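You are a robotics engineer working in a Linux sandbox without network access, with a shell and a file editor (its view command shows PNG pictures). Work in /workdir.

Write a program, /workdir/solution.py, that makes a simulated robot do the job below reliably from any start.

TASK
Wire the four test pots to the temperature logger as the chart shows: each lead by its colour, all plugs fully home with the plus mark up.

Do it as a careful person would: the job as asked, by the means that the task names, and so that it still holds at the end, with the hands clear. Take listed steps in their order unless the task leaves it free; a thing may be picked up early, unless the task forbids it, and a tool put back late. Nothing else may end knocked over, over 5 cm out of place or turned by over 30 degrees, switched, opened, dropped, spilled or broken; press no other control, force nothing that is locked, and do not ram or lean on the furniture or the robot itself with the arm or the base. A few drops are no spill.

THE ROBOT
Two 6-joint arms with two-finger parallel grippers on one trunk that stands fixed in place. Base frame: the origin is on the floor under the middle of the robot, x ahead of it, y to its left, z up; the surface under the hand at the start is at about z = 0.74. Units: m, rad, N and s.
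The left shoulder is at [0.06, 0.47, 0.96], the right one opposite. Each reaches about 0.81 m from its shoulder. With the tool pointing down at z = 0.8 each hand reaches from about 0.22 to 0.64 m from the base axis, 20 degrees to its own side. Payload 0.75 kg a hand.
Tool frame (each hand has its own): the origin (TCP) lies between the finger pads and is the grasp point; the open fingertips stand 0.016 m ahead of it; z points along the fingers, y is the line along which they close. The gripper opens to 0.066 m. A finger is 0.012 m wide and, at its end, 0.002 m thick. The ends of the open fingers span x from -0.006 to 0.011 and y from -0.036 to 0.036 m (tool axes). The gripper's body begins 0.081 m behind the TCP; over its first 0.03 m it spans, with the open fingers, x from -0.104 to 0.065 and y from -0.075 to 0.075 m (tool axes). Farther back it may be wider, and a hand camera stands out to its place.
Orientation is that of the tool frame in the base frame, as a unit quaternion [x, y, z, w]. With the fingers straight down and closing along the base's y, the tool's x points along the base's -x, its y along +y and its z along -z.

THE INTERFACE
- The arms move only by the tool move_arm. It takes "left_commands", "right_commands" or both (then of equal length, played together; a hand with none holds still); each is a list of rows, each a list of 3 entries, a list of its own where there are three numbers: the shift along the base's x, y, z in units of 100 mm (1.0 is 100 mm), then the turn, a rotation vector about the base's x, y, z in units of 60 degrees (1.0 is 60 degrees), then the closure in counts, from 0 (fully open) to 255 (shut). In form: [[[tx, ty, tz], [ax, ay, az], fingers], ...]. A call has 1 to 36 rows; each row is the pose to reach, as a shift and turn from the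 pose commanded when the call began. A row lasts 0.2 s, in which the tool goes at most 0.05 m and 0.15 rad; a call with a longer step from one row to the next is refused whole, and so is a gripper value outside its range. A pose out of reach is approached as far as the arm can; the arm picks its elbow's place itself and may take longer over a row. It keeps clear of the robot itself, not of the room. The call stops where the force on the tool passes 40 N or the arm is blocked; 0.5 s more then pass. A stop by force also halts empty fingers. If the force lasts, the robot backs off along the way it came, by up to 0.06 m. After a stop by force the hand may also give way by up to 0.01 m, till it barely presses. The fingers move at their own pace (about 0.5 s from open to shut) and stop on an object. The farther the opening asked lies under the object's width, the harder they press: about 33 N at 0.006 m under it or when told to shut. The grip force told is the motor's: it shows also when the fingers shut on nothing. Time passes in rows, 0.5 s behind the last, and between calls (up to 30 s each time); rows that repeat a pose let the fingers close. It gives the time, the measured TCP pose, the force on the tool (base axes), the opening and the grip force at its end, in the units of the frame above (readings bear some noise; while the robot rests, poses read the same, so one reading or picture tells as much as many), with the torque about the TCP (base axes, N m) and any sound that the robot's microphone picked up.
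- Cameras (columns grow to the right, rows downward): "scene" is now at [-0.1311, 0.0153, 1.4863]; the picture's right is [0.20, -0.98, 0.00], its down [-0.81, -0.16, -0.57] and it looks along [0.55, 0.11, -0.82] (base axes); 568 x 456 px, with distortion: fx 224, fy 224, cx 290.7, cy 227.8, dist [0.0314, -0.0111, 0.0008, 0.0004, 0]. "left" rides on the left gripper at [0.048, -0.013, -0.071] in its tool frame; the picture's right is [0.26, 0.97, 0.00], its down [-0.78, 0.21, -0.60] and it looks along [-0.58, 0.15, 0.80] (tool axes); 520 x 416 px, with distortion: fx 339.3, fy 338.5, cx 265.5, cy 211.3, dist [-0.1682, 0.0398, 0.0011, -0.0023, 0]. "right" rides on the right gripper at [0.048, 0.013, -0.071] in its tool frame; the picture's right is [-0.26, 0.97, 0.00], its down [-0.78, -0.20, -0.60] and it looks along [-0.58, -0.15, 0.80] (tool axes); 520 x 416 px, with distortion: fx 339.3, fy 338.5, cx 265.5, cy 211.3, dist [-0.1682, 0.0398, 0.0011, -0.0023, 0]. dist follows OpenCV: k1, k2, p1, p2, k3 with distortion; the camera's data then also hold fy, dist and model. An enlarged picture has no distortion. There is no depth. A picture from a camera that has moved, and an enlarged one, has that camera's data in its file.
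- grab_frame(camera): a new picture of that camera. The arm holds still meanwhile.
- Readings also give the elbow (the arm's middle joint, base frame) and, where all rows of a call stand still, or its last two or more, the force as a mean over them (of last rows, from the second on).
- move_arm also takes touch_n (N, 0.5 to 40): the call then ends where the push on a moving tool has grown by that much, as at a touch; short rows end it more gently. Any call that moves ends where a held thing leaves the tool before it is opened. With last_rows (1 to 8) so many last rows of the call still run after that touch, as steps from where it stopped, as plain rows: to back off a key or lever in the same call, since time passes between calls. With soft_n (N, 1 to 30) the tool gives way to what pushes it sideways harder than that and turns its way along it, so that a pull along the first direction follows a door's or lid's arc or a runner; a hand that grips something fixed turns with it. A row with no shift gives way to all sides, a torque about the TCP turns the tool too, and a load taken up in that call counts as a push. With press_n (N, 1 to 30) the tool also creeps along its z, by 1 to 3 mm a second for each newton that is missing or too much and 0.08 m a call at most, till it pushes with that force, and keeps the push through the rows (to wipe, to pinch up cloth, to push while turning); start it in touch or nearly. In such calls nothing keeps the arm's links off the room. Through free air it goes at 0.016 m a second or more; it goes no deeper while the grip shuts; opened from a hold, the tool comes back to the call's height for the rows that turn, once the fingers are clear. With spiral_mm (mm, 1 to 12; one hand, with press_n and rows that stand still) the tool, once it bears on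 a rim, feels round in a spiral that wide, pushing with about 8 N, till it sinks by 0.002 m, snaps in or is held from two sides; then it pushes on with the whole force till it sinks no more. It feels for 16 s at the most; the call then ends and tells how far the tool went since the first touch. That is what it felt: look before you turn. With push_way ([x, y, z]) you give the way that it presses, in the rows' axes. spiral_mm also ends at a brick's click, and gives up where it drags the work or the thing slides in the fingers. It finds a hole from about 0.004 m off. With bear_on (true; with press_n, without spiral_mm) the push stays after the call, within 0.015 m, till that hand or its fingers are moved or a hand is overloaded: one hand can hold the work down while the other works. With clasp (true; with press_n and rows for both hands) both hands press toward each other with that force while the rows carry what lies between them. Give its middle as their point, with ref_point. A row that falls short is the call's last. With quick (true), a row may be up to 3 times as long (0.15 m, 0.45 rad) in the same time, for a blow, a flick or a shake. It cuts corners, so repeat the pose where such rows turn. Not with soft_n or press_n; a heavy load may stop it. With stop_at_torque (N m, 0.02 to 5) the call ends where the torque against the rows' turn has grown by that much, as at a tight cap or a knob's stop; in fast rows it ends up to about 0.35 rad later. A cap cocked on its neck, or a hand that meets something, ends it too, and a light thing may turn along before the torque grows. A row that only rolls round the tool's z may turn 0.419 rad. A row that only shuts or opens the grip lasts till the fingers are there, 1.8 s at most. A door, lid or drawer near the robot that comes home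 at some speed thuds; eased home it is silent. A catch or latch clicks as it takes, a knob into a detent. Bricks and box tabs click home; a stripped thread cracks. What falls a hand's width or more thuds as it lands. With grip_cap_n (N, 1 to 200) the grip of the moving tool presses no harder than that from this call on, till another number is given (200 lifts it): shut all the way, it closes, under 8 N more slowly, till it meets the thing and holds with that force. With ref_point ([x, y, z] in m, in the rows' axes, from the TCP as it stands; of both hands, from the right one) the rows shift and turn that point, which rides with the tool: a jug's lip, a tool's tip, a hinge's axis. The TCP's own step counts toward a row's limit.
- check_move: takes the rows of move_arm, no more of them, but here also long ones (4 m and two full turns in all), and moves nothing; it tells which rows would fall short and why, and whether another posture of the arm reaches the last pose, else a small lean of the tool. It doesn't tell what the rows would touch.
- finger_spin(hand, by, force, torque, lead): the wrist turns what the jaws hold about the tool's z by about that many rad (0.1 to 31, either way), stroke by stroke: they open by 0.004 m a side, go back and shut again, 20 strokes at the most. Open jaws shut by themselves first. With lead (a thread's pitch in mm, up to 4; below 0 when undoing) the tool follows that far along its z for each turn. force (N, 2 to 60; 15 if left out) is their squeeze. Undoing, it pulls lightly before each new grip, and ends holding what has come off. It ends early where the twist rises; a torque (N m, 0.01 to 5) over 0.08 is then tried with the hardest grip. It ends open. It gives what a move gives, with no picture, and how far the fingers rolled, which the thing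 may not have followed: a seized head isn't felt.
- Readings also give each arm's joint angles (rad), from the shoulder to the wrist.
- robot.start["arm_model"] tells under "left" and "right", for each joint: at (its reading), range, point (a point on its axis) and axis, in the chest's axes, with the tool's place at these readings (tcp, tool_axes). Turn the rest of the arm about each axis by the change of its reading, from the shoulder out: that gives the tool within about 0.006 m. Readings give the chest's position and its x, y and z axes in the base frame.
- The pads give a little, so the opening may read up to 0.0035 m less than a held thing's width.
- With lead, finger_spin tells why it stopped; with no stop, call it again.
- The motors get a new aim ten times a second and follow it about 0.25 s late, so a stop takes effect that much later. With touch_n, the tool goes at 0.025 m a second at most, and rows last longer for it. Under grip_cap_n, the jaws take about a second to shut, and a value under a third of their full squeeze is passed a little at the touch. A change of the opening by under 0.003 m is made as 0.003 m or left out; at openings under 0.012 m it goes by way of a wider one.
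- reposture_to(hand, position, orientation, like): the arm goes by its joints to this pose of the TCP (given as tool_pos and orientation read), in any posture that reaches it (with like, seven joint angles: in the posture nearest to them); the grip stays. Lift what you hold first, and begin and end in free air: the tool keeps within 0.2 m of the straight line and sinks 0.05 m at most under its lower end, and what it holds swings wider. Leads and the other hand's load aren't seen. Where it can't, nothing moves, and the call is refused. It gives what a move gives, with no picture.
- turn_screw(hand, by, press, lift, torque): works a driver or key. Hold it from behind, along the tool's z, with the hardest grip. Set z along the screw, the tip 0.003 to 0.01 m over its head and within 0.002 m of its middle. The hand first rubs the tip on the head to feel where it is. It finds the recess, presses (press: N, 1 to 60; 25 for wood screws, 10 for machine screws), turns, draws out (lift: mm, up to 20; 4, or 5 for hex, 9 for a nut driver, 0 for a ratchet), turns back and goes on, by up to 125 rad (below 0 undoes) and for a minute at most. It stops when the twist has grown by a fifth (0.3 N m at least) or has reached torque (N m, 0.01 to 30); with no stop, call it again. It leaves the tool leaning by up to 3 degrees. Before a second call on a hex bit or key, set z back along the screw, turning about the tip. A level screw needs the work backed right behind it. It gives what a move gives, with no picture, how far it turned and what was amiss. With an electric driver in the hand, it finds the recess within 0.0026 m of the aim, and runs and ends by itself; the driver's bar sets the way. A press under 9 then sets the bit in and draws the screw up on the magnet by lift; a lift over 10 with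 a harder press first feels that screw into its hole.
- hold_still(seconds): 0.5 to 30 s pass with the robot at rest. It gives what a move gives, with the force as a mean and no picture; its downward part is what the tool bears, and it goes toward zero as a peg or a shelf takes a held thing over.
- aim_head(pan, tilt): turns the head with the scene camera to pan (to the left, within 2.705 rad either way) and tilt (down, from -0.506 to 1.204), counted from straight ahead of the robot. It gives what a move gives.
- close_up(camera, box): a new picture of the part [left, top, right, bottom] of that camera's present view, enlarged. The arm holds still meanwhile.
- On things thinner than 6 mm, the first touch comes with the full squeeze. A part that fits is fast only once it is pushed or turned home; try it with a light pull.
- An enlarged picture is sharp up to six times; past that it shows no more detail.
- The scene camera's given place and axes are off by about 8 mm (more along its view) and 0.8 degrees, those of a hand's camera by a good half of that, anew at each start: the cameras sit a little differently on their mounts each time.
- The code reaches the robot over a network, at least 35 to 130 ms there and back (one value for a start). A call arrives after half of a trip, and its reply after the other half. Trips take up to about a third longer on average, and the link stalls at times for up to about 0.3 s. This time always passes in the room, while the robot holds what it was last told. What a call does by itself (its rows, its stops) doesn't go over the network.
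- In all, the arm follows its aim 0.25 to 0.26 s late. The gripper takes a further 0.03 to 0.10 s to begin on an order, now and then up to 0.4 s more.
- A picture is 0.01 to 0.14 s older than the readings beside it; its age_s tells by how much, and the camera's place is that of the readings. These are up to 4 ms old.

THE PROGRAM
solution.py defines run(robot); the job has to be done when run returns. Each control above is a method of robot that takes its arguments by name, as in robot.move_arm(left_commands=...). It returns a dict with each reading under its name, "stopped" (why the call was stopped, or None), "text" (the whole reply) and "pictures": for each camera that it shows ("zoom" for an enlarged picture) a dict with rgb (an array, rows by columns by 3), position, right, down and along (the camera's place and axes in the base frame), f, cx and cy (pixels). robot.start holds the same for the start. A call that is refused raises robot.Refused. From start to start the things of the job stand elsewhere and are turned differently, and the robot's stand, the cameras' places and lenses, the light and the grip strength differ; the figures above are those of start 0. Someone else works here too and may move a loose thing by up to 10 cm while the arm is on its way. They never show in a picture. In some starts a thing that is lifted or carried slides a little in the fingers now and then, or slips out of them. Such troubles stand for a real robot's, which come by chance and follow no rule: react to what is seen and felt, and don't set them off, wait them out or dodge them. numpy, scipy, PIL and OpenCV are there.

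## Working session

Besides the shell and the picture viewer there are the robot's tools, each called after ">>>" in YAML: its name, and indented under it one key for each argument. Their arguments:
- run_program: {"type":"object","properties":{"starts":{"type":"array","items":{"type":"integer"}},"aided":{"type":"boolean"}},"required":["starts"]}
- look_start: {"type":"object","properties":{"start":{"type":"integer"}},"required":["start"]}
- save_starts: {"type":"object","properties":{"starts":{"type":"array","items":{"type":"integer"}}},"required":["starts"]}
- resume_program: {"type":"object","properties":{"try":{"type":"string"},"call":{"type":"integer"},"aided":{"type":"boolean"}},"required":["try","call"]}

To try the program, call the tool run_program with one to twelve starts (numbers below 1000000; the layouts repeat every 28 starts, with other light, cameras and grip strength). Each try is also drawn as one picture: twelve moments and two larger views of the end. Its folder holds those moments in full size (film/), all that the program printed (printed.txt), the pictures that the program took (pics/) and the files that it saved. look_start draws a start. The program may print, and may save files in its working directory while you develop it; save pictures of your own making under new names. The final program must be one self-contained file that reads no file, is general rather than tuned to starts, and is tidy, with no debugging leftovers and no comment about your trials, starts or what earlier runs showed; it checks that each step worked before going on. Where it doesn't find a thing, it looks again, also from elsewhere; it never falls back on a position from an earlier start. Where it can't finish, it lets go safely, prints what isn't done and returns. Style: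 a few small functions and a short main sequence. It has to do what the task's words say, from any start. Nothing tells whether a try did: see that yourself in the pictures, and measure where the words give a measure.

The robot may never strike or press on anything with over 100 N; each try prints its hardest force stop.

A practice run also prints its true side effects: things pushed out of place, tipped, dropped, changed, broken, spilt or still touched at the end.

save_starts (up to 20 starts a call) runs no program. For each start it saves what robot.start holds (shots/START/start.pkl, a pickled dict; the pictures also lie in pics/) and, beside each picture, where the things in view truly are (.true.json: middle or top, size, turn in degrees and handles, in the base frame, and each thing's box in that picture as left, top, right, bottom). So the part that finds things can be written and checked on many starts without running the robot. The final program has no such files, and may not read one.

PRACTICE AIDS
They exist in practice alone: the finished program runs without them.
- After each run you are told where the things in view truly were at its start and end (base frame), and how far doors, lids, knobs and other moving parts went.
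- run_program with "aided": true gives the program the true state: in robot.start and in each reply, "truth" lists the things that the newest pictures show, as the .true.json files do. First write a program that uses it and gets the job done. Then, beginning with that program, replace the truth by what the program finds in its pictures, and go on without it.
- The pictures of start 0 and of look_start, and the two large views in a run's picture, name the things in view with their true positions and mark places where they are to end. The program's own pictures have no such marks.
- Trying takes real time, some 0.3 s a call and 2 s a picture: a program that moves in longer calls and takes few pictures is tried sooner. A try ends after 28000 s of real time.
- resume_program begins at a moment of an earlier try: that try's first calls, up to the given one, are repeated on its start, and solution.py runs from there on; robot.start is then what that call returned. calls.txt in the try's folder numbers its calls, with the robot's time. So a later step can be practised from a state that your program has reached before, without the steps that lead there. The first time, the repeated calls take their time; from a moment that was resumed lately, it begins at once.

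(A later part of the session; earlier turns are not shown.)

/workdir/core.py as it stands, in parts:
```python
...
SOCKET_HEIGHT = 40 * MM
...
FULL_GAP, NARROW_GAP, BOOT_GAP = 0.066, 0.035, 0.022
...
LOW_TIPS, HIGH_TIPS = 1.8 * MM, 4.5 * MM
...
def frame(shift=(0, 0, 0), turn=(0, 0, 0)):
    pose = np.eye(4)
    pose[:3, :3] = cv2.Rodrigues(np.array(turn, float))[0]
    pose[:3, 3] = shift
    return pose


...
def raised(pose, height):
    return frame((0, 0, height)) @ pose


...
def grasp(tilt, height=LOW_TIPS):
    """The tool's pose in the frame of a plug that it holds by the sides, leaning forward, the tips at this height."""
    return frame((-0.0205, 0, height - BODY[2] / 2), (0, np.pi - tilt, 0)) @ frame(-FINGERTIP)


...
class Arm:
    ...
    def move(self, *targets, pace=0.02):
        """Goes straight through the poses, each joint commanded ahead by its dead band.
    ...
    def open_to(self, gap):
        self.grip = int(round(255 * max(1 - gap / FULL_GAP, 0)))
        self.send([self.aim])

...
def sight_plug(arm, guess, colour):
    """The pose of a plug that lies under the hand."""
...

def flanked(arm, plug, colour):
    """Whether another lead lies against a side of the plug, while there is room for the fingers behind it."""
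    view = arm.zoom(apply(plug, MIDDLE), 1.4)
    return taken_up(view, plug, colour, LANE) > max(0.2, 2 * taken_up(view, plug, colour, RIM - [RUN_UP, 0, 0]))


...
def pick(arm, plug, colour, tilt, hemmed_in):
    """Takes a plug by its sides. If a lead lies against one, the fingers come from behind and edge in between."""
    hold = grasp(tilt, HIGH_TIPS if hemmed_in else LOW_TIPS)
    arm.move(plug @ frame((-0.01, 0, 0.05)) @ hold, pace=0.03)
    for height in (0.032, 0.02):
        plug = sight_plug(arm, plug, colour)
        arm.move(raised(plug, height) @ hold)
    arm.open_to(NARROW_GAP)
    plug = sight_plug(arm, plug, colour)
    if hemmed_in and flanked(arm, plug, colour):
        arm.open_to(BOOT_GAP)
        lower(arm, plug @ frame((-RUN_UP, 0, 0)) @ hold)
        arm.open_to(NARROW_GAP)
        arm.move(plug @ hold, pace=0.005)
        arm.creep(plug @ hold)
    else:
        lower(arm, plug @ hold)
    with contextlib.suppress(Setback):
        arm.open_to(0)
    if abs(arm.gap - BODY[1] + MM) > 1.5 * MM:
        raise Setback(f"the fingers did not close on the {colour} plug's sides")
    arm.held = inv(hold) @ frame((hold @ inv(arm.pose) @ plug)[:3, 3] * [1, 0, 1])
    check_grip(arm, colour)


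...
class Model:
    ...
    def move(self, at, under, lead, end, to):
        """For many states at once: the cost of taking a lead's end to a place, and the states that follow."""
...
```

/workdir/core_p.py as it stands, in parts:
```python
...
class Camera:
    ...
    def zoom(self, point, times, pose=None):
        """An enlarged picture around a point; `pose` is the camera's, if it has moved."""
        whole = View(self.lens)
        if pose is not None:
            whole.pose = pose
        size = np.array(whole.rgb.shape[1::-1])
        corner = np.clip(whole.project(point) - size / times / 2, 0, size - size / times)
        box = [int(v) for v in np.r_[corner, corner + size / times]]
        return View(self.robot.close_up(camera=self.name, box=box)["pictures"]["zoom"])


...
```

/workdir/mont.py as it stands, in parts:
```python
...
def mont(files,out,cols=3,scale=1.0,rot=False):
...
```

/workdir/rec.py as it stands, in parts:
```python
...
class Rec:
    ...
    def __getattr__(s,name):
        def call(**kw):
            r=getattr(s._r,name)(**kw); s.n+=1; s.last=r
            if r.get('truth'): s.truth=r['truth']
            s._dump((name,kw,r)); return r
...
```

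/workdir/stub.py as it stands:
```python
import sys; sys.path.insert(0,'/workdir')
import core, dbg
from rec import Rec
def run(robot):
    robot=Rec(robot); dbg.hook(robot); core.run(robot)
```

>>> run_program:
  starts: [523,524,525,526,527,528,529,530,531]

```text
start 523: the program ran to its end; ended at 917 s after 673 calls; force stops 0; side effects: none; picture: runs/045_start523/film.png
truly, at the start (base frame, m): yellow lead middle [0.319, 0.12, 0.744]; yellow plug middle [0.433, 0.144, 0.746], turned -96.0 degrees; yellow plug middle [0.419, 0.066, 0.747], turned -100.0 degrees; green lead middle [0.37, -0.402, 0.742]; green plug middle [0.463, -0.341, 0.746], turned -75.0 degrees; green plug middle [0.481, -0.408, 0.746], turned -75.0 degrees; orange lead middle [0.346, 0.331, 0.742]; orange plug middle [0.45, 0.373, 0.746], turned -87.0 degrees; orange plug middle [0.454, 0.303, 0.746], turned -87.0 degrees; purple lead middle [0.315, -0.002, 0.742]; purple plug middle [0.428, 0.005, 0.746], turned -103.0 degrees; purple plug middle [0.41, -0.062, 0.746], turned -103.0 degrees
truly, at the end (base frame, m): yellow lead middle [0.42, 0.171, 0.754]; yellow plug middle [0.512, 0.34, 0.78], turned -91.0 degrees; yellow plug middle [0.512, 0.005, 0.78], turned -90.0 degrees; green lead middle [0.405, 0.166, 0.755]; green plug middle [0.512, 0.225, 0.78], turned -90.0 degrees; green plug middle [0.512, 0.105, 0.78], turned -90.0 degrees; orange lead middle [0.404, -0.105, 0.756]; orange plug middle [0.512, -0.045, 0.78], turned -90.0 degrees; orange plug middle [0.512, -0.165, 0.78], turned -90.0 degrees; purple lead middle [0.42, -0.111, 0.754]; purple plug middle [0.512, 0.055, 0.78], turned -90.0 degrees; purple plug middle [0.512, -0.28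, 0.78], turned -90.0 degrees
all eight plugs are home

start 524: the program ran to its end; ended at 896 s after 691 calls; force stops 0; side effects: none; picture: runs/045_start524/film.png
truly, at the start (base frame, m): yellow lead middle [0.345, 0.195, 0.742]; yellow plug middle [0.454, 0.17, 0.746], turned -122.0 degrees; yellow plug middle [0.417, 0.11, 0.746], turned -122.0 degrees; green lead middle [0.299, -0.244, 0.744]; green plug middle [0.408, -0.268, 0.747], turned -122.0 degrees; green plug middle [0.371, -0.328, 0.746], turned -121.0 degrees; orange lead middle [0.28, 0.354, 0.742]; orange plug middle [0.391, 0.368, 0.746], turned -101.0 degrees; orange plug middle [0.377, 0.3, 0.746], turned -101.0 degrees; purple lead middle [0.369, -0.126, 0.742]; purple plug middle [0.479, -0.107, 0.746], turned -98.0 degrees; purple plug middle [0.469, -0.177, 0.746], turned -98.0 degrees
truly, at the end (base frame, m): yellow lead middle [0.42, 0.173, 0.754]; yellow plug middle [0.512, 0.34, 0.78], turned -90.0 degrees; yellow plug middle [0.512, 0.006, 0.78], turned -91.0 degrees; green lead middle [0.405, 0.163, 0.755]; green plug middle [0.512, 0.225, 0.78], turned -90.0 degrees; green plug middle [0.512, 0.106, 0.78], turned -91.0 degrees; orange lead middle [0.404, -0.104, 0.756]; orange plug middle [0.512, -0.045, 0.78], turned -90.0 degrees; orange plug middle [0.512, -0.165, 0.78], turned -90.0 degrees; purple lead middle [0.42, -0.111, 0.754]; purple plug middle [0.512, 0.056, 0.78], turned -90.0 degrees; purple plug middle [0.512, -0.281, 0.78], turned -88.0 degrees
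all eight plugs are home

start 525: the program ran to its end; ended at 1101 s after 729 calls; force stops 0; side effects: none; picture: runs/045_start525/film.png
truly, at the start (base frame, m): yellow lead middle [0.283, 0.165, 0.742]; yellow plug middle [0.391, 0.193, 0.746], turned -94.0 degrees; yellow plug middle [0.386, 0.123, 0.746], turned -94.0 degrees; green lead middle [0.315, -0.264, 0.742]; green plug middle [0.384, -0.177, 0.746], turned -57.0 degrees; green plug middle [0.422, -0.235, 0.746], turned -57.0 degrees; orange lead middle [0.357, 0.379, 0.742]; orange plug middle [0.46, 0.422, 0.746], turned -86.0 degrees; orange plug middle [0.466, 0.353, 0.746], turned -86.0 degrees; purple lead middle [0.358, -0.081, 0.742]; purple plug middle [0.464, -0.049, 0.746], turned -88.0 degrees; purple plug middle [0.467, -0.119, 0.746], turned -88.0 degrees
truly, at the end (base frame, m): yellow lead middle [0.422, 0.173, 0.753]; yellow plug middle [0.512, 0.341, 0.78], turned -92.0 degrees; yellow plug middle [0.512, 0.004, 0.78], turned -88.0 degrees; green lead middle [0.405, 0.168, 0.755]; green plug middle [0.512, 0.226, 0.78], turned -91.0 degrees; green plug middle [0.512, 0.106, 0.78], turned -91.0 degrees; orange lead middle [0.404, -0.105, 0.756]; orange plug middle [0.512, -0.045, 0.78], turned -90.0 degrees; orange plug middle [0.512, -0.165, 0.78], turned -90.0 degrees; purple lead middle [0.419, -0.109, 0.754]; purple plug middle [0.512, 0.056, 0.78], turned -91.0 degrees; purple plug middle [0.512, -0.28, 0.78], turned -90.0 degrees
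trying again: the left arm can't reach its goal
trying again: the left arm can't reach its goal
trying again: the left arm can't reach its goal
trying again: the left arm can't reach its goal
trying again: the left arm can't reach its goal
all eight plugs are home

start 526: the program ran to its end; ended at 805 s after 596 calls; force stops 0; side effects: none; picture: runs/045_start526/film.png
truly, at the start (base frame, m): yellow lead middle [0.313, 0.22, 0.742]; yellow plug middle [0.424, 0.208, 0.746], turned -115.0 degrees; yellow plug middle [0.395, 0.144, 0.746], turned -115.0 degrees; green lead middle [0.34, -0.273, 0.742]; green plug middle [0.427, -0.204, 0.746], turned -70.0 degrees; green plug middle [0.451, -0.27, 0.746], turned -70.0 degrees; orange lead middle [0.327, 0.428, 0.742]; orange plug middle [0.439, 0.437, 0.746], turned -104.0 degrees; orange plug middle [0.422, 0.369, 0.746], turned -104.0 degrees; purple lead middle [0.341, -0.056, 0.742]; purple plug middle [0.453, -0.063, 0.746], turned -112.0 degrees; purple plug middle [0.427, -0.128, 0.746], turned -112.0 degrees
truly, at the end (base frame, m): yellow lead middle [0.42, 0.171, 0.754]; yellow plug middle [0.511, 0.341, 0.78], turned -91.0 degrees; yellow plug middle [0.512, 0.006, 0.78], turned -90.0 degrees; green lead middle [0.405, 0.169, 0.756]; green plug middle [0.512, 0.226, 0.78], turned -91.0 degrees; green plug middle [0.512, 0.105, 0.78], turned -90.0 degrees; orange lead middle [0.405, -0.107, 0.756]; orange plug middle [0.512, -0.045, 0.78], turned -90.0 degrees; orange plug middle [0.512, -0.165, 0.78], turned -90.0 degrees; purple lead middle [0.42, -0.111, 0.754]; purple plug middle [0.512, 0.055, 0.78], turned -90.0 degrees; purple plug middle [0.512, -0.28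, 0.78], turned -90.0 degrees
all eight plugs are home

start 527: the program ran to its end; ended at 1119 s after 804 calls; force stops 5, the hardest at 40 N; side effects: none; picture: runs/045_start527/film.png
truly, at the start (base frame, m): yellow lead middle [0.341, 0.173, 0.742]; yellow plug middle [0.452, 0.169, 0.746], turned -111.0 degrees; yellow plug middle [0.428, 0.103, 0.746], turned -111.0 degrees; green lead middle [0.316, -0.211, 0.742]; green plug middle [0.427, -0.214, 0.746], turned -110.0 degrees; green plug middle [0.403, -0.28, 0.746], turned -110.0 degrees; orange lead middle [0.366, 0.437, 0.742]; orange plug middle [0.477, 0.454, 0.746], turned -99.0 degrees; orange plug middle [0.465, 0.385, 0.746], turned -99.0 degrees; purple lead middle [0.338, 0.006, 0.743]; purple plug middle [0.444, 0.037, 0.746], turned -92.0 degrees; purple plug middle [0.442, -0.033, 0.746], turned -92.0 degrees
truly, at the end (base frame, m): yellow lead middle [0.42, 0.177, 0.754]; yellow plug middle [0.512, 0.34, 0.78], turned -90.0 degrees; yellow plug middle [0.512, 0.005, 0.78], turned -90.0 degrees; green lead middle [0.405, 0.166, 0.756]; green plug middle [0.511, 0.225, 0.78], turned -90.0 degrees; green plug middle [0.512, 0.105, 0.78], turned -90.0 degrees; orange lead middle [0.404, -0.105, 0.755]; orange plug middle [0.512, -0.045, 0.78], turned -90.0 degrees; orange plug middle [0.512, -0.165, 0.78], turned -90.0 degrees; purple lead middle [0.419, -0.11, 0.754]; purple plug middle [0.512, 0.055, 0.78], turned -90.0 degrees; purple plug middle [0.512, -0.28, 0.78], turned -91.0 degrees
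trying again: the yellow plug did not go into CH 3
all eight plugs are home

start 528: the program ran to its end; ended at 792 s after 621 calls; force stops 0; side effects: none; picture: runs/045_start528/film.png
truly, at the start (base frame, m): yellow lead middle [0.271, 0.269, 0.742]; yellow plug middle [0.369, 0.322, 0.746], turned -80.0 degrees; yellow plug middle [0.381, 0.253, 0.746], turned -80.0 degrees; green lead middle [0.262, -0.177, 0.742]; green plug middle [0.361, -0.126, 0.746], turned -81.0 degrees; green plug middle [0.372, -0.195, 0.746], turned -81.0 degrees; orange lead middle [0.312, 0.575, 0.742]; orange plug middle [0.418, 0.539, 0.746], turned -127.0 degrees; orange plug middle [0.376, 0.483, 0.746], turned -127.0 degrees; purple lead middle [0.286, 0.098, 0.743]; purple plug middle [0.381, 0.156, 0.746], turned -78.0 degrees; purple plug middle [0.398, 0.088, 0.746], turned -76.0 degrees; wiring chart middle [0.764, 0.098, 0.903], turned -89.0 degrees
truly, at the end (base frame, m): yellow lead middle [0.369, 0.271, 0.754]; yellow plug middle [0.462, 0.44, 0.78], turned -91.0 degrees; yellow plug middle [0.461, 0.106, 0.78], turned -90.0 degrees; green lead middle [0.355, 0.263, 0.756]; green plug middle [0.462, 0.325, 0.78], turned -90.0 degrees; green plug middle [0.462, 0.205, 0.78], turned -90.0 degrees; orange lead middle [0.354, 0.0, 0.755]; orange plug middle [0.462, 0.056, 0.78], turned -91.0 degrees; orange plug middle [0.462, -0.065, 0.78], turned -90.0 degrees; purple lead middle [0.37, -0.01, 0.754]; purple plug middle [0.462, 0.156, 0.78], turned -91.0 degrees; purple plug middle [0.462, -0.18, 0.78], turned -90.0 degrees
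all eight plugs are home

start 529: the program ran to its end; ended at 646 s after 470 calls; force stops 0; side effects: none; picture: runs/045_start529/film.png
truly, at the start (base frame, m): yellow lead middle [0.345, 0.065, 0.743]; yellow plug middle [0.452, 0.099, 0.746], turned -90.0 degrees; yellow plug middle [0.451, 0.029, 0.747], turned -90.0 degrees; green lead middle [0.25, -0.315, 0.742]; green plug middle [0.361, -0.313, 0.746], turned -107.0 degrees; green plug middle [0.34, -0.38, 0.746], turned -107.0 degrees; orange lead middle [0.289, 0.262, 0.742]; orange plug middle [0.4, 0.256, 0.746], turned -111.0 degrees; orange plug middle [0.375, 0.191, 0.746], turned -111.0 degrees; purple lead middle [0.349, -0.068, 0.743]; purple plug middle [0.46, -0.073, 0.746], turned -111.0 degrees; purple plug middle [0.436, -0.138, 0.746], turned -111.0 degrees
truly, at the end (base frame, m): yellow lead middle [0.374, 0.006, 0.748]; yellow plug middle [0.451, 0.097, 0.746], turned -71.0 degrees; yellow plug middle [0.512, -0.045, 0.78], turned -89.0 degrees; green lead middle [0.25, -0.315, 0.742]; green plug middle [0.361, -0.313, 0.746], turned -107.0 degrees; green plug middle [0.34, -0.38, 0.746], turned -107.0 degrees; orange lead middle [0.374, -0.139, 0.749]; orange plug middle [0.439, 0.013, 0.746], turned -39.0 degrees; orange plug middle [0.512, -0.215, 0.78], turned -90.0 degrees; purple lead middle [0.427, -0.156, 0.753]; purple plug middle [0.511, 0.006, 0.78], turned -93.0 degrees; purple plug middle [0.512, -0.33, 0.78], turned -89.0 degrees
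trying again: the fingers caught another lead along with the orange plug
trying again: the orange plug doesn't show its plus mark
trying again: the orange plug doesn't show its plus mark
trying again: the orange plug doesn't show its plus mark
trying again: the fingers caught another lead along with the orange plug
trying again: the orange plug doesn't show its plus mark
trying again: the fingers caught another lead along with the orange plug
trying again: the fingers caught another lead along with the orange plug
not done: no plug is home in CH 1, CH 4, pot 1, pot 2

start 530: the program ran to its end; ended at 1079 s after 682 calls; force stops 0; side effects: none; picture: runs/045_start530/film.png
truly, at the start (base frame, m): yellow lead middle [0.365, 0.16, 0.742]; yellow plug middle [0.474, 0.135, 0.746], turned -121.0 degrees; yellow plug middle [0.438, 0.075, 0.746], turned -121.0 degrees; green lead middle [0.282, -0.299, 0.743]; green plug middle [0.382, -0.256, 0.746], turned -85.0 degrees; green plug middle [0.391, -0.325, 0.746], turned -84.0 degrees; orange lead middle [0.399, 0.464, 0.742]; orange plug middle [0.506, 0.432, 0.746], turned -125.0 degrees; orange plug middle [0.466, 0.375, 0.746], turned -125.0 degrees; purple lead middle [0.283, -0.139, 0.743]; purple plug middle [0.38, -0.083, 0.746], turned -78.0 degrees; purple plug middle [0.395, -0.151, 0.746], turned -79.0 degrees
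truly, at the end (base frame, m): yellow lead middle [0.42, 0.171, 0.754]; yellow plug middle [0.512, 0.34, 0.78], turned -91.0 degrees; yellow plug middle [0.512, 0.005, 0.78], turned -90.0 degrees; green lead middle [0.401, 0.147, 0.755]; green plug middle [0.512, 0.225, 0.78], turned -91.0 degrees; green plug middle [0.512, 0.106, 0.78], turned -91.0 degrees; orange lead middle [0.407, -0.104, 0.754]; orange plug middle [0.512, -0.045, 0.78], turned -91.0 degrees; orange plug middle [0.512, -0.165, 0.78], turned -90.0 degrees; purple lead middle [0.417, -0.11, 0.758]; purple plug middle [0.512, 0.055, 0.78], turned -91.0 degrees; purple plug middle [0.512, -0.28, 0.78], turned -91.0 degrees
trying again: the right arm can't reach its goal
all eight plugs are home

start 531: the program ran to its end; ended at 836 s after 578 calls; force stops 0; side effects: none; picture: runs/045_start531/film.png
truly, at the start (base frame, m): yellow lead middle [0.279, 0.213, 0.742]; yellow plug middle [0.387, 0.189, 0.746], turned -121.0 degrees; yellow plug middle [0.351, 0.129, 0.746], turned -121.0 degrees; green lead middle [0.326, -0.31, 0.742]; green plug middle [0.436, -0.291, 0.746], turned -99.0 degrees; green plug middle [0.426, -0.361, 0.746], turned -99.0 degrees; orange lead middle [0.235, 0.335, 0.74]; orange plug middle [0.331, 0.393, 0.746], turned -77.0 degrees; orange plug middle [0.345, 0.324, 0.747], turned -74.0 degrees; purple lead middle [0.333, 0.086, 0.742]; purple plug middle [0.442, 0.062, 0.746], turned -121.0 degrees; purple plug middle [0.406, 0.002, 0.746], turned -121.0 degrees
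truly, at the end (base frame, m): yellow lead middle [0.42, 0.171, 0.754]; yellow plug middle [0.512, 0.34, 0.78], turned -90.0 degrees; yellow plug middle [0.512, 0.005, 0.78], turned -90.0 degrees; green lead middle [0.405, 0.162, 0.755]; green plug middle [0.512, 0.225, 0.78], turned -90.0 degrees; green plug middle [0.512, 0.105, 0.78], turned -90.0 degrees; orange lead middle [0.405, -0.105, 0.756]; orange plug middle [0.512, -0.045, 0.78], turned -90.0 degrees; orange plug middle [0.512, -0.165, 0.78], turned -90.0 degrees; purple lead middle [0.42, -0.109, 0.754]; purple plug middle [0.512, 0.055, 0.78], turned -90.0 degrees; purple plug middle [0.512, -0.28, 0.78], turned -90.0 degrees
all eight plugs are home
```

```bash
cd /workdir && ls runs/045_start529 runs/045_start529/pics | head -30; ls runs/045_start529/pics | wc -l; head -5 runs/045_start529/calls.txt | cut -c1-200; cat mont.py
```

```text
runs/045_start529:
calls.txt
film
film.png
pics
printed.txt
solution.py

runs/045_start529/pics:
000_left.json
000_left.png
000_right.json
000_right.png
000_scene.json
000_scene.png
002_left.json
002_left.png
004_left.json
004_left.png
008_right.json
008_right.png
010_right.json
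010_right.png
014_scene.json
014_scene.png
015_zoom.json
015_zoom.png
016_zoom.json
016_zoom.png
017_zoom.json
302
1 2.4 s move_arm
2 2.4 s grab_frame
3 4.2 s move_arm
4 4.3 s grab_frame
5 6.8 s move_arm
import sys,cv2,numpy as np,os
def mont(files,out,cols=3,scale=1.0,rot=False):
    ims=[]
    for f in files:
        im=cv2.imread(f) if isinstance(f,str) else f
        if rot: im=im[::-1,::-1].copy()
        if scale!=1: im=cv2.resize(im,None,fx=scale,fy=scale,interpolation=cv2.INTER_AREA if scale<1 else cv2.INTER_CUBIC)
        if isinstance(f,str): cv2.putText(im,os.path.basename(f)[:-4],(3,14),0,0.5,(0,0,255),1)
        ims.append(im)
    h=max(i.shape[0] for i in ims); w=max(i.shape[1] for i in ims)
    rows=(len(ims)+cols-1)//cols
    M=np.zeros((rows*h,cols*w,3),np.uint8)
    for k,i in enumerate(ims):
        M[k//cols*h:k//cols*h+i.shape[0],k%cols*w:k%cols*w+i.shape[1]]=i
    cv2.imwrite(out,M)
if __name__=='__main__':
    a=sys.argv[1:]
    rot='-r' in a
    if rot: a.remove('-r')
    mont(a[3:],a[0],int(a[1]),float(a[2]),rot)
```

View /workdir/runs/045_start529/film.png

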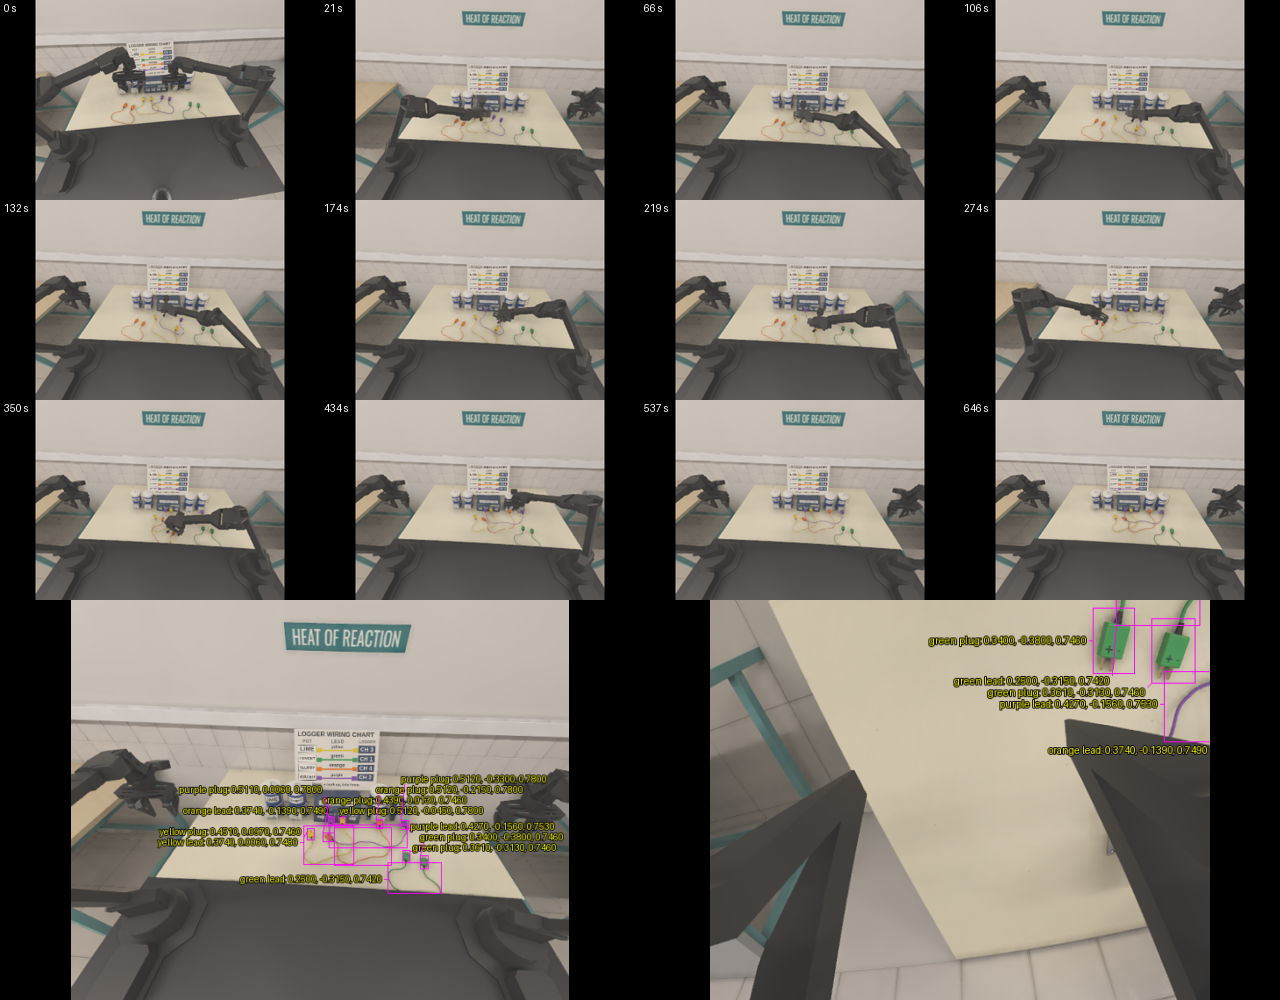

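```bash
cd /workdir && python - <<'E'
import glob,cv2,mont
fs=sorted(glob.glob('runs/045_start529/pics/*_zoom.png'))
print([(f.split('/')[-1][:3],cv2.imread(f).shape[1]) for f in fs])
E
sed -n 300,470p runs/045_start529/calls.txt | awk '{printf "%s:%s ",$1,$4}' | sed 's/move_arm/m/g;s/close_up/Z/g'
```

```text
[('015', 568), ('016', 568), ('017', 568), ('018', 568), ('019', 568), ('022', 520), ('026', 520), ('029', 568), ('030', 568), ('031', 568), ('034', 520), ('036', 520), ('039', 520), ('046', 520), ('059', 568), ('060', 568), ('061', 568), ('064', 520), ('066', 520), ('069', 520), ('075', 520), ('078', 520), ('080', 520), ('082', 520), ('085', 520), ('087', 520), ('109', 568), ('110', 568), ('111', 568), ('114', 520), ('116', 520), ('119', 520), ('127', 520), ('129', 520), ('131', 520), ('134', 520), ('136', 520), ('138', 520), ('157', 568), ('158', 568), ('159', 568), ('162', 520), ('164', 520), ('167', 520), ('172', 520), ('175', 520), ('177', 520), ('179', 520), ('181', 520), ('183', 520), ('205', 568), ('206', 568), ('207', 568), ('210', 520), ('212', 520), ('215', 520), ('223', 520), ('232', 568), ('233', 568), ('234', 568), ('237', 520), ('239', 520), ('242', 520), ('248', 520), ('257', 568), ('258', 568), ('259', 568), ('262', 520), ('264', 520), ('267', 520), ('274', 520), ('276', 520), ('278', 520), ('281', 520), ('283', 520), ('285', 520), ('298', 520), ('300', 520), ('302', 520), ('316', 520), ('318', 520), ('320', 520), ('335', 520), ('337', 520), ('339', 520), ('359', 568), ('360', 568), ('361', 568), ('363', 520), ('365', 520), ('368', 520), ('377', 520), ('382', 568), ('383', 568), ('384', 568), ('386', 520), ('388', 520), ('392', 520), ('397', 568), ('398', 568), ('399', 568), ('401', 520), ('403', 520), ('406', 520), ('412', 568), ('413', 568), ('414',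 568), ('416', 520), ('418', 520), ('421', 520), ('427', 568), ('428', 568), ('429', 568), ('431', 520), ('433', 520), ('436', 520), ('437', 520), ('443', 520), ('448', 568), ('449', 568), ('450', 568), ('453', 520), ('455', 520), ('458', 520), ('463', 568), ('464', 568), ('465', 568), ('467', 520), ('469', 520), ('472', 520), ('473', 520), ('479', 520), ('484', 568), ('485', 568), ('486', 568), ('488', 520), ('490', 520), ('493', 520), ('494', 520), ('504', 520), ('510', 568), ('511', 568), ('512', 568)]
300:m 301:Z 302:m 303:Z 304:m 305:Z 306:m 307:m 308:m 309:m 310:m 311:m 312:m 313:m 314:m 315:m 316:m 317:m 318:m 319:m 320:m 321:m 322:m 323:m 324:Z 325:Z 326:Z 327:m 328:Z 329:m 330:Z 331:m 332:m 333:Z 334:m 335:m 336:m 337:m 338:m 339:m 340:m 341:Z 342:m 343:m 344:m 345:m 346:Z 347:Z 348:Z 349:m 350:Z 351:m 352:Z 353:m 354:m 355:Z 356:m 357:m 358:m 359:m 360:Z 361:Z 362:Z 363:m 364:Z 365:m 366:Z 367:m 368:m 369:Z 370:m 371:m 372:m 373:m 374:Z 375:Z 376:Z 377:m 378:Z 379:m 380:Z 381:m 382:m 383:Z 384:m 385:m 386:m 387:m 388:Z 389:Z 390:Z 391:m 392:Z 393:m 394:Z 395:m 396:m 397:Z 398:Z 399:m 400:m 401:m 402:m 403:m 404:Z 405:m 406:m 407:m 408:m 409:Z 410:Z 411:Z 412:m 413:Z 414:m 415:Z 416:m 417:m 418:Z 419:m 420:m 421:m 422:m 423:Z 424:Z 425:Z 426:m 427:Z 428:m 429:Z 430:m 431:m 432:Z 433:Z 434:m 435:m 436:m 437:m 438:Z 439:m 440:m 441:m 442:m 443:Z 444:Z 445:Z 446:m 447:Z 448:m 449:Z 450:m 451:m 452:Z 453:Z 454:m 455:m 456:m 457:m 458:m 459:m 460:m 461:m 462:m 463:Z 464:m 465:m 466:m 467:m 468:Z 469:Z 470:Z 
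```

```bash
cd /workdir && python - <<'E'
import glob,cv2,mont
P='runs/045_start529/pics/%03d_zoom.png'
ims=[]
for n in (206,233,258,360, 383,511):
    im=cv2.imread(P%n); cv2.putText(im,str(n),(3,14),0,0.5,(0,0,255),1); ims.append(im[60:400,40:560])
for n in (363,368,377,392,406,437,443,494,504):
    im=cv2.imread(P%n)[::-1,::-1].copy(); cv2.putText(im,str(n),(3,14),0,0.5,(0,0,255),1); ims.append(im)
mont.mont(ims,'v/a.png',3,0.85)
E
```

```text
(no output)
```

View /workdir/v/a.png

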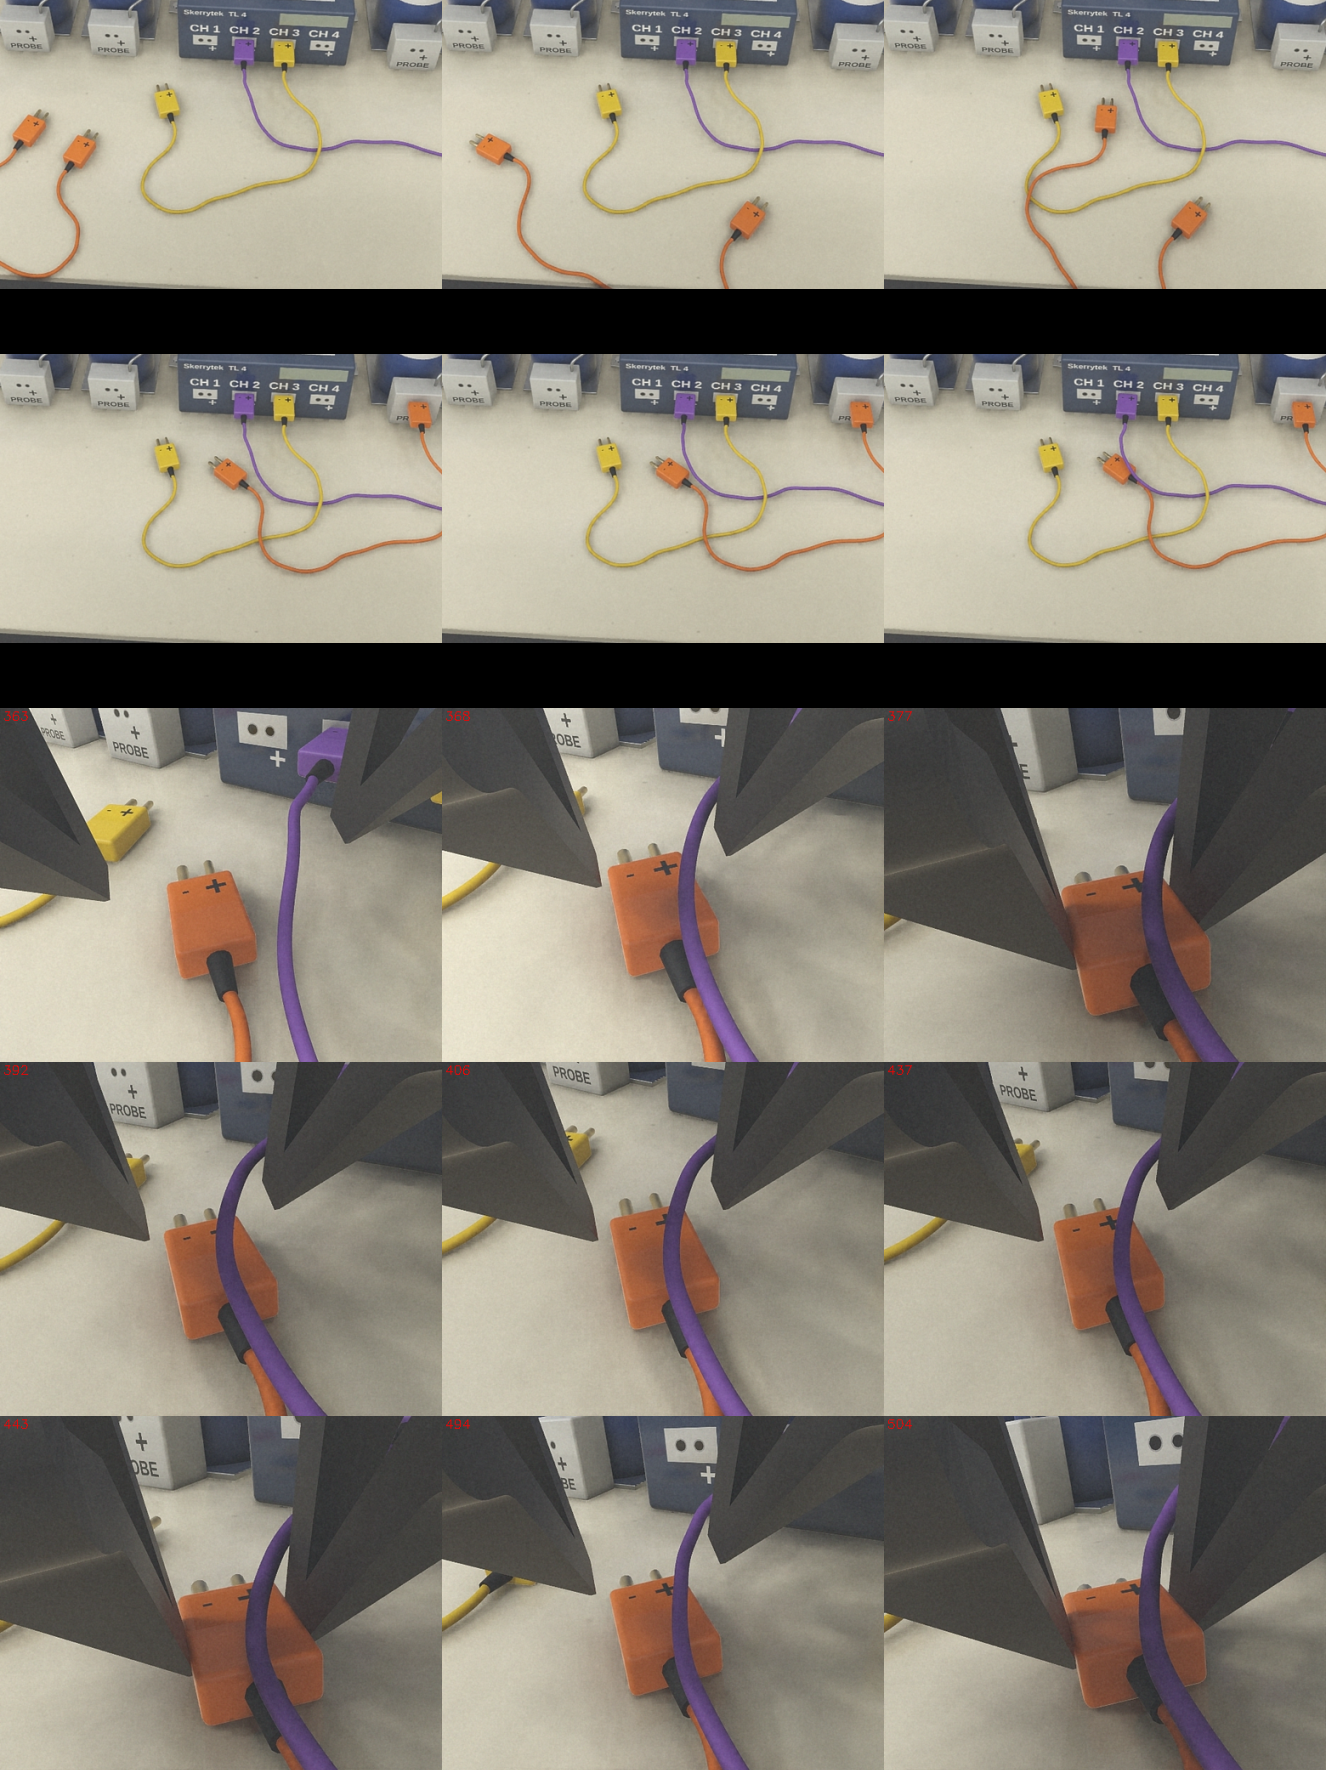

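```bash
cd /workdir && awk '{printf "%s:%s ",$1,$4}' runs/045_start525/calls.txt | sed 's/move_arm/m/g;s/close_up/Z/g' | grep -o -E "([0-9]+:[a-zA-Z_]+ ){6}[0-9]+:repos[a-z_]+ ([0-9]+:[a-zA-Z_]+ ){3}" ; grep -n -i -E "refus" runs/045_start525/calls.txt | head; grep -h -B3 "can't reach its goal$" runs/04[12]*/log.txt runs/03[0-9]*/log.txt | grep REPOSTURE | head -20; grep -c "REPOSTURE" runs/04[12]*/log.txt | tr '\n' ' '
```

```text
#540    REPOSTURE [0.59, -0.7, 1.14, 1.36] [ 5.  -7.3 10.2] can't reach its goal
#500    REPOSTURE [0.51, -0.22, 1.51, 1.8] [-2.3  6.1  1.9] can't reach its goal
runs/041_start394/log.txt:4 runs/041_start395/log.txt:0 runs/041_start396/log.txt:0 runs/041_start399/log.txt:0 runs/041_start401/log.txt:3 runs/041_start402/log.txt:0 runs/041_start404/log.txt:0 runs/041_start405/log.txt:1 runs/041_start409/log.txt:1 runs/041_start475/log.txt:2 runs/042_start392/log.txt:0 runs/042_start393/log.txt:3 runs/042_start403/log.txt:0 runs/042_start410/log.txt:2 runs/042_start416/log.txt:0 runs/042_start417/log.txt:0 runs/042_start418/log.txt:0 runs/042_start422/log.txt:0 runs/042_start437/log.txt:0 runs/042_start503/log.txt:3 
```

```bash
cd /workdir && cat res.py; cat res.json; python - <<'E'
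import glob,cv2
fs=sorted(glob.glob('/workdir/runs/045_start525/pics/*_zoom.png'))
print(' '.join(f.split('/')[-1][:3]+('s' if cv2.imread(f).shape[1]==568 else '') for f in fs))
E
```

```text
import sys; sys.path.insert(0,'/workdir')
import core, dbg, rec, json
from rec import Rec
class Resume:
    def __init__(s,run,n,robot):
        s.p=rec.Replay(run); s.N=n; s.r=robot; s.start=s.p.start; s.Refused=robot.Refused
    def __getattr__(s,name):
        return lambda **kw: getattr(s.p if s.p.n<s.N else s.r,name)(**kw)
def run(robot):
    run_,n,moves=json.load(open('/workdir/res.json'))
    robot=Rec(Resume(run_,n,robot)); dbg.hook(robot)
    nm=core.Planner.next_move; left=[moves]
    def next_move(p):
        r=nm(p)
        if robot.n>=n:
            left[0]-=1
            if left[0]<0: return None
        return r
    core.Planner.next_move=next_move
    core.run(robot)
["036_start363",212,1]
015s 016s 017s 018s 019s 022 026 029s 030s 031s 034 036 039 049 052 054 057 059 061 087s 088s 089s 092 094 097 104 116s 117s 118s 121 123 126 135 137 139 142 144 146 161 163 165 186s 187s 188s 191 193 200s 201s 202s 205 212s 213s 214s 217 219 226s 227s 228s 231 238s 239s 240s 243 245 248 256 267s 268s 269s 272 274 277 286 295s 296s 297s 299 301 305 312 321s 322s 323s 326 328 335s 336s 337s 340 342 345 352 360s 361s 362s 365 367 370 375 377 379 381 383 385 404s 405s 406s 408 410 413 423 425 427 429 431 433 453s 454s 455s 457 459 462 468 480s 481s 482s 484 486 489 496 508s 509s 510s 512 514 517 524 535s 536s 537s 539 541 544 552 554 557 559 561 563 581s 582s 583s 585 587 590 601 603 605 607 609 611 629s 630s 631s 634 636 639 647 655s 656s 657s 659 661 664 673 681s 682s 683s 685 687 690 699 701 703 705 708 710 727s 728s 729s 731 733 736 745 747 749 752 754 756 776s 777s 778s
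```

```bash
cd /workdir && python - <<'E'
s=open('core.py').read()
old='''    """Takes a plug by its sides. If a lead lies against one, the fingers come from behind and edge in between."""
    hold = grasp(tilt, HIGH_TIPS if hemmed_in else LOW_TIPS)
    arm.move(plug @ frame((-0.01, 0, 0.05)) @ hold, pace=0.03)
    for height in (0.032, 0.02):
        plug = sight_plug(arm, plug, colour)
        arm.move(raised(plug, height) @ hold)
    arm.open_to(NARROW_GAP)
    plug = sight_plug(arm, plug, colour)
'''
new='''    """Takes a plug by its sides. If a lead lies against one, the fingers come from behind and edge in between."""
    hold = grasp(tilt, HIGH_TIPS if hemmed_in else LOW_TIPS)
    plug = hover(arm, plug, colour, hold)
'''
assert old in s
s=s.replace(old,new)
old='''def flanked(arm, plug, colour):'''
new='''def hover(arm, plug, colour, hold):
    """Brings the fingers just over a plug and gives its pose; they narrow above the leads that hang from sockets."""
    arm.move(plug @ frame((-0.01, 0, 0.05)) @ hold, pace=0.03)
    plug = sight_plug(arm, plug, colour)
    arm.move(raised(plug, SOCKET_HEIGHT) @ hold)
    plug = sight_plug(arm, plug, colour)
    arm.open_to(NARROW_GAP)
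    arm.move(raised(plug, 0.02) @ hold)
    return sight_plug(arm, plug, colour)


def flanked(arm, plug, colour):'''
s=s.replace(old,new)
open('core.py','w').write(s)
d=open('dbg.py').read()
if 'REFUSED' not in d:
    r=open('rec.py').read()
    r=r.replace("            r=getattr(s._r,name)(**kw); s.n+=1; s.last=r\n","            try: r=getattr(s._r,name)(**kw)\n            except s.Refused as e:\n                open('refused.txt','a').write(f'{s.n} {name} {kw} {e}\\n'); raise\n            s.n+=1; s.last=r\n")
    open('rec.py','w').write(r)
E
awk 'length>120' core.py; grep -n refused rec.py; cp stub.py solution.py
```

```text
13:                open('refused.txt','a').write(f'{s.n} {name} {kw} {e}\n'); raise
```

>>> run_program:
  starts: [525,529,553,557]

```text
start 525: the program ran to its end; ended at 1191 s after 784 calls; force stops 0; side effects: none; picture: runs/046_start525/film.png
truly, at the start (base frame, m): yellow lead middle [0.283, 0.165, 0.742]; yellow plug middle [0.391, 0.193, 0.746], turned -94.0 degrees; yellow plug middle [0.386, 0.123, 0.746], turned -94.0 degrees; green lead middle [0.315, -0.264, 0.742]; green plug middle [0.384, -0.177, 0.746], turned -57.0 degrees; green plug middle [0.422, -0.235, 0.746], turned -57.0 degrees; orange lead middle [0.357, 0.379, 0.742]; orange plug middle [0.46, 0.422, 0.746], turned -86.0 degrees; orange plug middle [0.466, 0.353, 0.746], turned -86.0 degrees; purple lead middle [0.358, -0.081, 0.742]; purple plug middle [0.464, -0.049, 0.746], turned -88.0 degrees; purple plug middle [0.467, -0.119, 0.746], turned -88.0 degrees
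truly, at the end (base frame, m): yellow lead middle [0.42, 0.173, 0.754]; yellow plug middle [0.512, 0.341, 0.78], turned -91.0 degrees; yellow plug middle [0.512, 0.006, 0.78], turned -91.0 degrees; green lead middle [0.405, 0.165, 0.756]; green plug middle [0.512, 0.226, 0.78], turned -90.0 degrees; green plug middle [0.512, 0.105, 0.78], turned -90.0 degrees; orange lead middle [0.404, -0.105, 0.756]; orange plug middle [0.512, -0.045, 0.78], turned -90.0 degrees; orange plug middle [0.512, -0.165, 0.78], turned -90.0 degrees; purple lead middle [0.419, -0.109, 0.754]; purple plug middle [0.512, 0.056, 0.78], turned -90.0 degrees; purple plug middle [0.512, -0.28, 0.78], turned -90.0 degrees
trying again: the left arm can't reach its goal
trying again: the left arm can't reach its goal
trying again: the left arm can't reach its goal
trying again: the left arm can't reach its goal
trying again: the left arm can't reach its goal
trying again: the left arm can't reach its goal
all eight plugs are home

start 529: the program ran to its end; ended at 744 s after 579 calls; force stops 0; side effects: none; picture: runs/046_start529/film.png
truly, at the start (base frame, m): yellow lead middle [0.345, 0.065, 0.743]; yellow plug middle [0.452, 0.099, 0.746], turned -90.0 degrees; yellow plug middle [0.451, 0.029, 0.747], turned -90.0 degrees; green lead middle [0.25, -0.315, 0.742]; green plug middle [0.361, -0.313, 0.746], turned -107.0 degrees; green plug middle [0.34, -0.38, 0.746], turned -107.0 degrees; orange lead middle [0.289, 0.262, 0.742]; orange plug middle [0.4, 0.256, 0.746], turned -111.0 degrees; orange plug middle [0.375, 0.191, 0.746], turned -111.0 degrees; purple lead middle [0.349, -0.068, 0.743]; purple plug middle [0.46, -0.073, 0.746], turned -111.0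 degrees; purple plug middle [0.436, -0.138, 0.746], turned -111.0 degrees
truly, at the end (base frame, m): yellow lead middle [0.42, 0.119, 0.754]; yellow plug middle [0.512, 0.29, 0.78], turned -90.0 degrees; yellow plug middle [0.512, -0.045, 0.78], turned -90.0 degrees; green lead middle [0.405, 0.118, 0.755]; green plug middle [0.512, 0.176, 0.78], turned -91.0 degrees; green plug middle [0.512, 0.056, 0.78], turned -91.0 degrees; orange lead middle [0.405, -0.154, 0.756]; orange plug middle [0.512, -0.095, 0.78], turned -90.0 degrees; orange plug middle [0.512, -0.215, 0.78], turned -90.0 degrees; purple lead middle [0.421, -0.164, 0.754]; purple plug middle [0.512, 0.005, 0.78], turned -89.0 degrees; purple plug middle [0.512, -0.33, 0.78], turned -88.0 degrees
all eight plugs are home

start 553: the program ran to its end; ended at 942 s after 659 calls; force stops 0; side effects: none; picture: runs/046_start553/film.png
truly, at the start (base frame, m): yellow lead middle [0.283, 0.165, 0.742]; yellow plug middle [0.391, 0.193, 0.746], turned -94.0 degrees; yellow plug middle [0.387, 0.123, 0.746], turned -94.0 degrees; green lead middle [0.315, -0.264, 0.742]; green plug middle [0.384, -0.177, 0.746], turned -57.0 degrees; green plug middle [0.422, -0.235, 0.746], turned -57.0 degrees; orange lead middle [0.357, 0.379, 0.742]; orange plug middle [0.46, 0.422, 0.746], turned -86.0 degrees; orange plug middle [0.466, 0.352, 0.746], turned -86.0 degrees; purple lead middle [0.358, -0.081, 0.742]; purple plug middle [0.464, -0.049, 0.746], turned -88.0 degrees; purple plug middle [0.467, -0.119, 0.746], turned -88.0 degrees
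truly, at the end (base frame, m): yellow lead middle [0.42, 0.171, 0.754]; yellow plug middle [0.512, 0.34, 0.78], turned -90.0 degrees; yellow plug middle [0.512, 0.005, 0.78], turned -90.0 degrees; green lead middle [0.405, 0.166, 0.755]; green plug middle [0.512, 0.225, 0.78], turned -90.0 degrees; green plug middle [0.512, 0.105, 0.78], turned -90.0 degrees; orange lead middle [0.404, -0.105, 0.755]; orange plug middle [0.512, -0.045, 0.78], turned -90.0 degrees; orange plug middle [0.512, -0.165, 0.78], turned -90.0 degrees; purple lead middle [0.419, -0.108, 0.754]; purple plug middle [0.512, 0.055, 0.78], turned -91.0 degrees; purple plug middle [0.512, -0.28, 0.78], turned -90.0 degrees
trying again: the left arm can't reach its goal
trying again: the left arm can't reach its goal
trying again: the left arm can't reach its goal
trying again: the left arm can't reach its goal
trying again: the left arm can't reach its goal
trying again: the left arm can't reach its goal
all eight plugs are home

start 557: the program ran to its end; ended at 697 s after 501 calls; force stops 0; side effects: none; picture: runs/046_start557/film.png
truly, at the start (base frame, m): yellow lead middle [0.345, 0.065, 0.743]; yellow plug middle [0.452, 0.099, 0.746], turned -90.0 degrees; yellow plug middle [0.451, 0.029, 0.747], turned -90.0 degrees; green lead middle [0.249, -0.315, 0.742]; green plug middle [0.361, -0.313, 0.746], turned -107.0 degrees; green plug middle [0.34, -0.38, 0.746], turned -107.0 degrees; orange lead middle [0.289, 0.262, 0.742]; orange plug middle [0.401, 0.256, 0.746], turned -111.0 degrees; orange plug middle [0.375, 0.191, 0.746], turned -111.0 degrees; purple lead middle [0.349, -0.069, 0.743]; purple plug middle [0.46, -0.073, 0.746], turned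 -111.0 degrees; purple plug middle [0.436, -0.138, 0.746], turned -111.0 degrees
truly, at the end (base frame, m): yellow lead middle [0.42, 0.12, 0.754]; yellow plug middle [0.512, 0.29, 0.78], turned -91.0 degrees; yellow plug middle [0.512, -0.045, 0.78], turned -90.0 degrees; green lead middle [0.405, 0.116, 0.755]; green plug middle [0.512, 0.175, 0.78], turned -90.0 degrees; green plug middle [0.512, 0.055, 0.78], turned -91.0 degrees; orange lead middle [0.405, -0.154, 0.756]; orange plug middle [0.512, -0.095, 0.78], turned -90.0 degrees; orange plug middle [0.512, -0.215, 0.78], turned -90.0 degrees; purple lead middle [0.42, -0.161, 0.754]; purple plug middle [0.512, 0.005, 0.78], turned -89.0 degrees; purple plug middle [0.512, -0.33, 0.78], turned -90.0 degrees
all eight plugs are home
```

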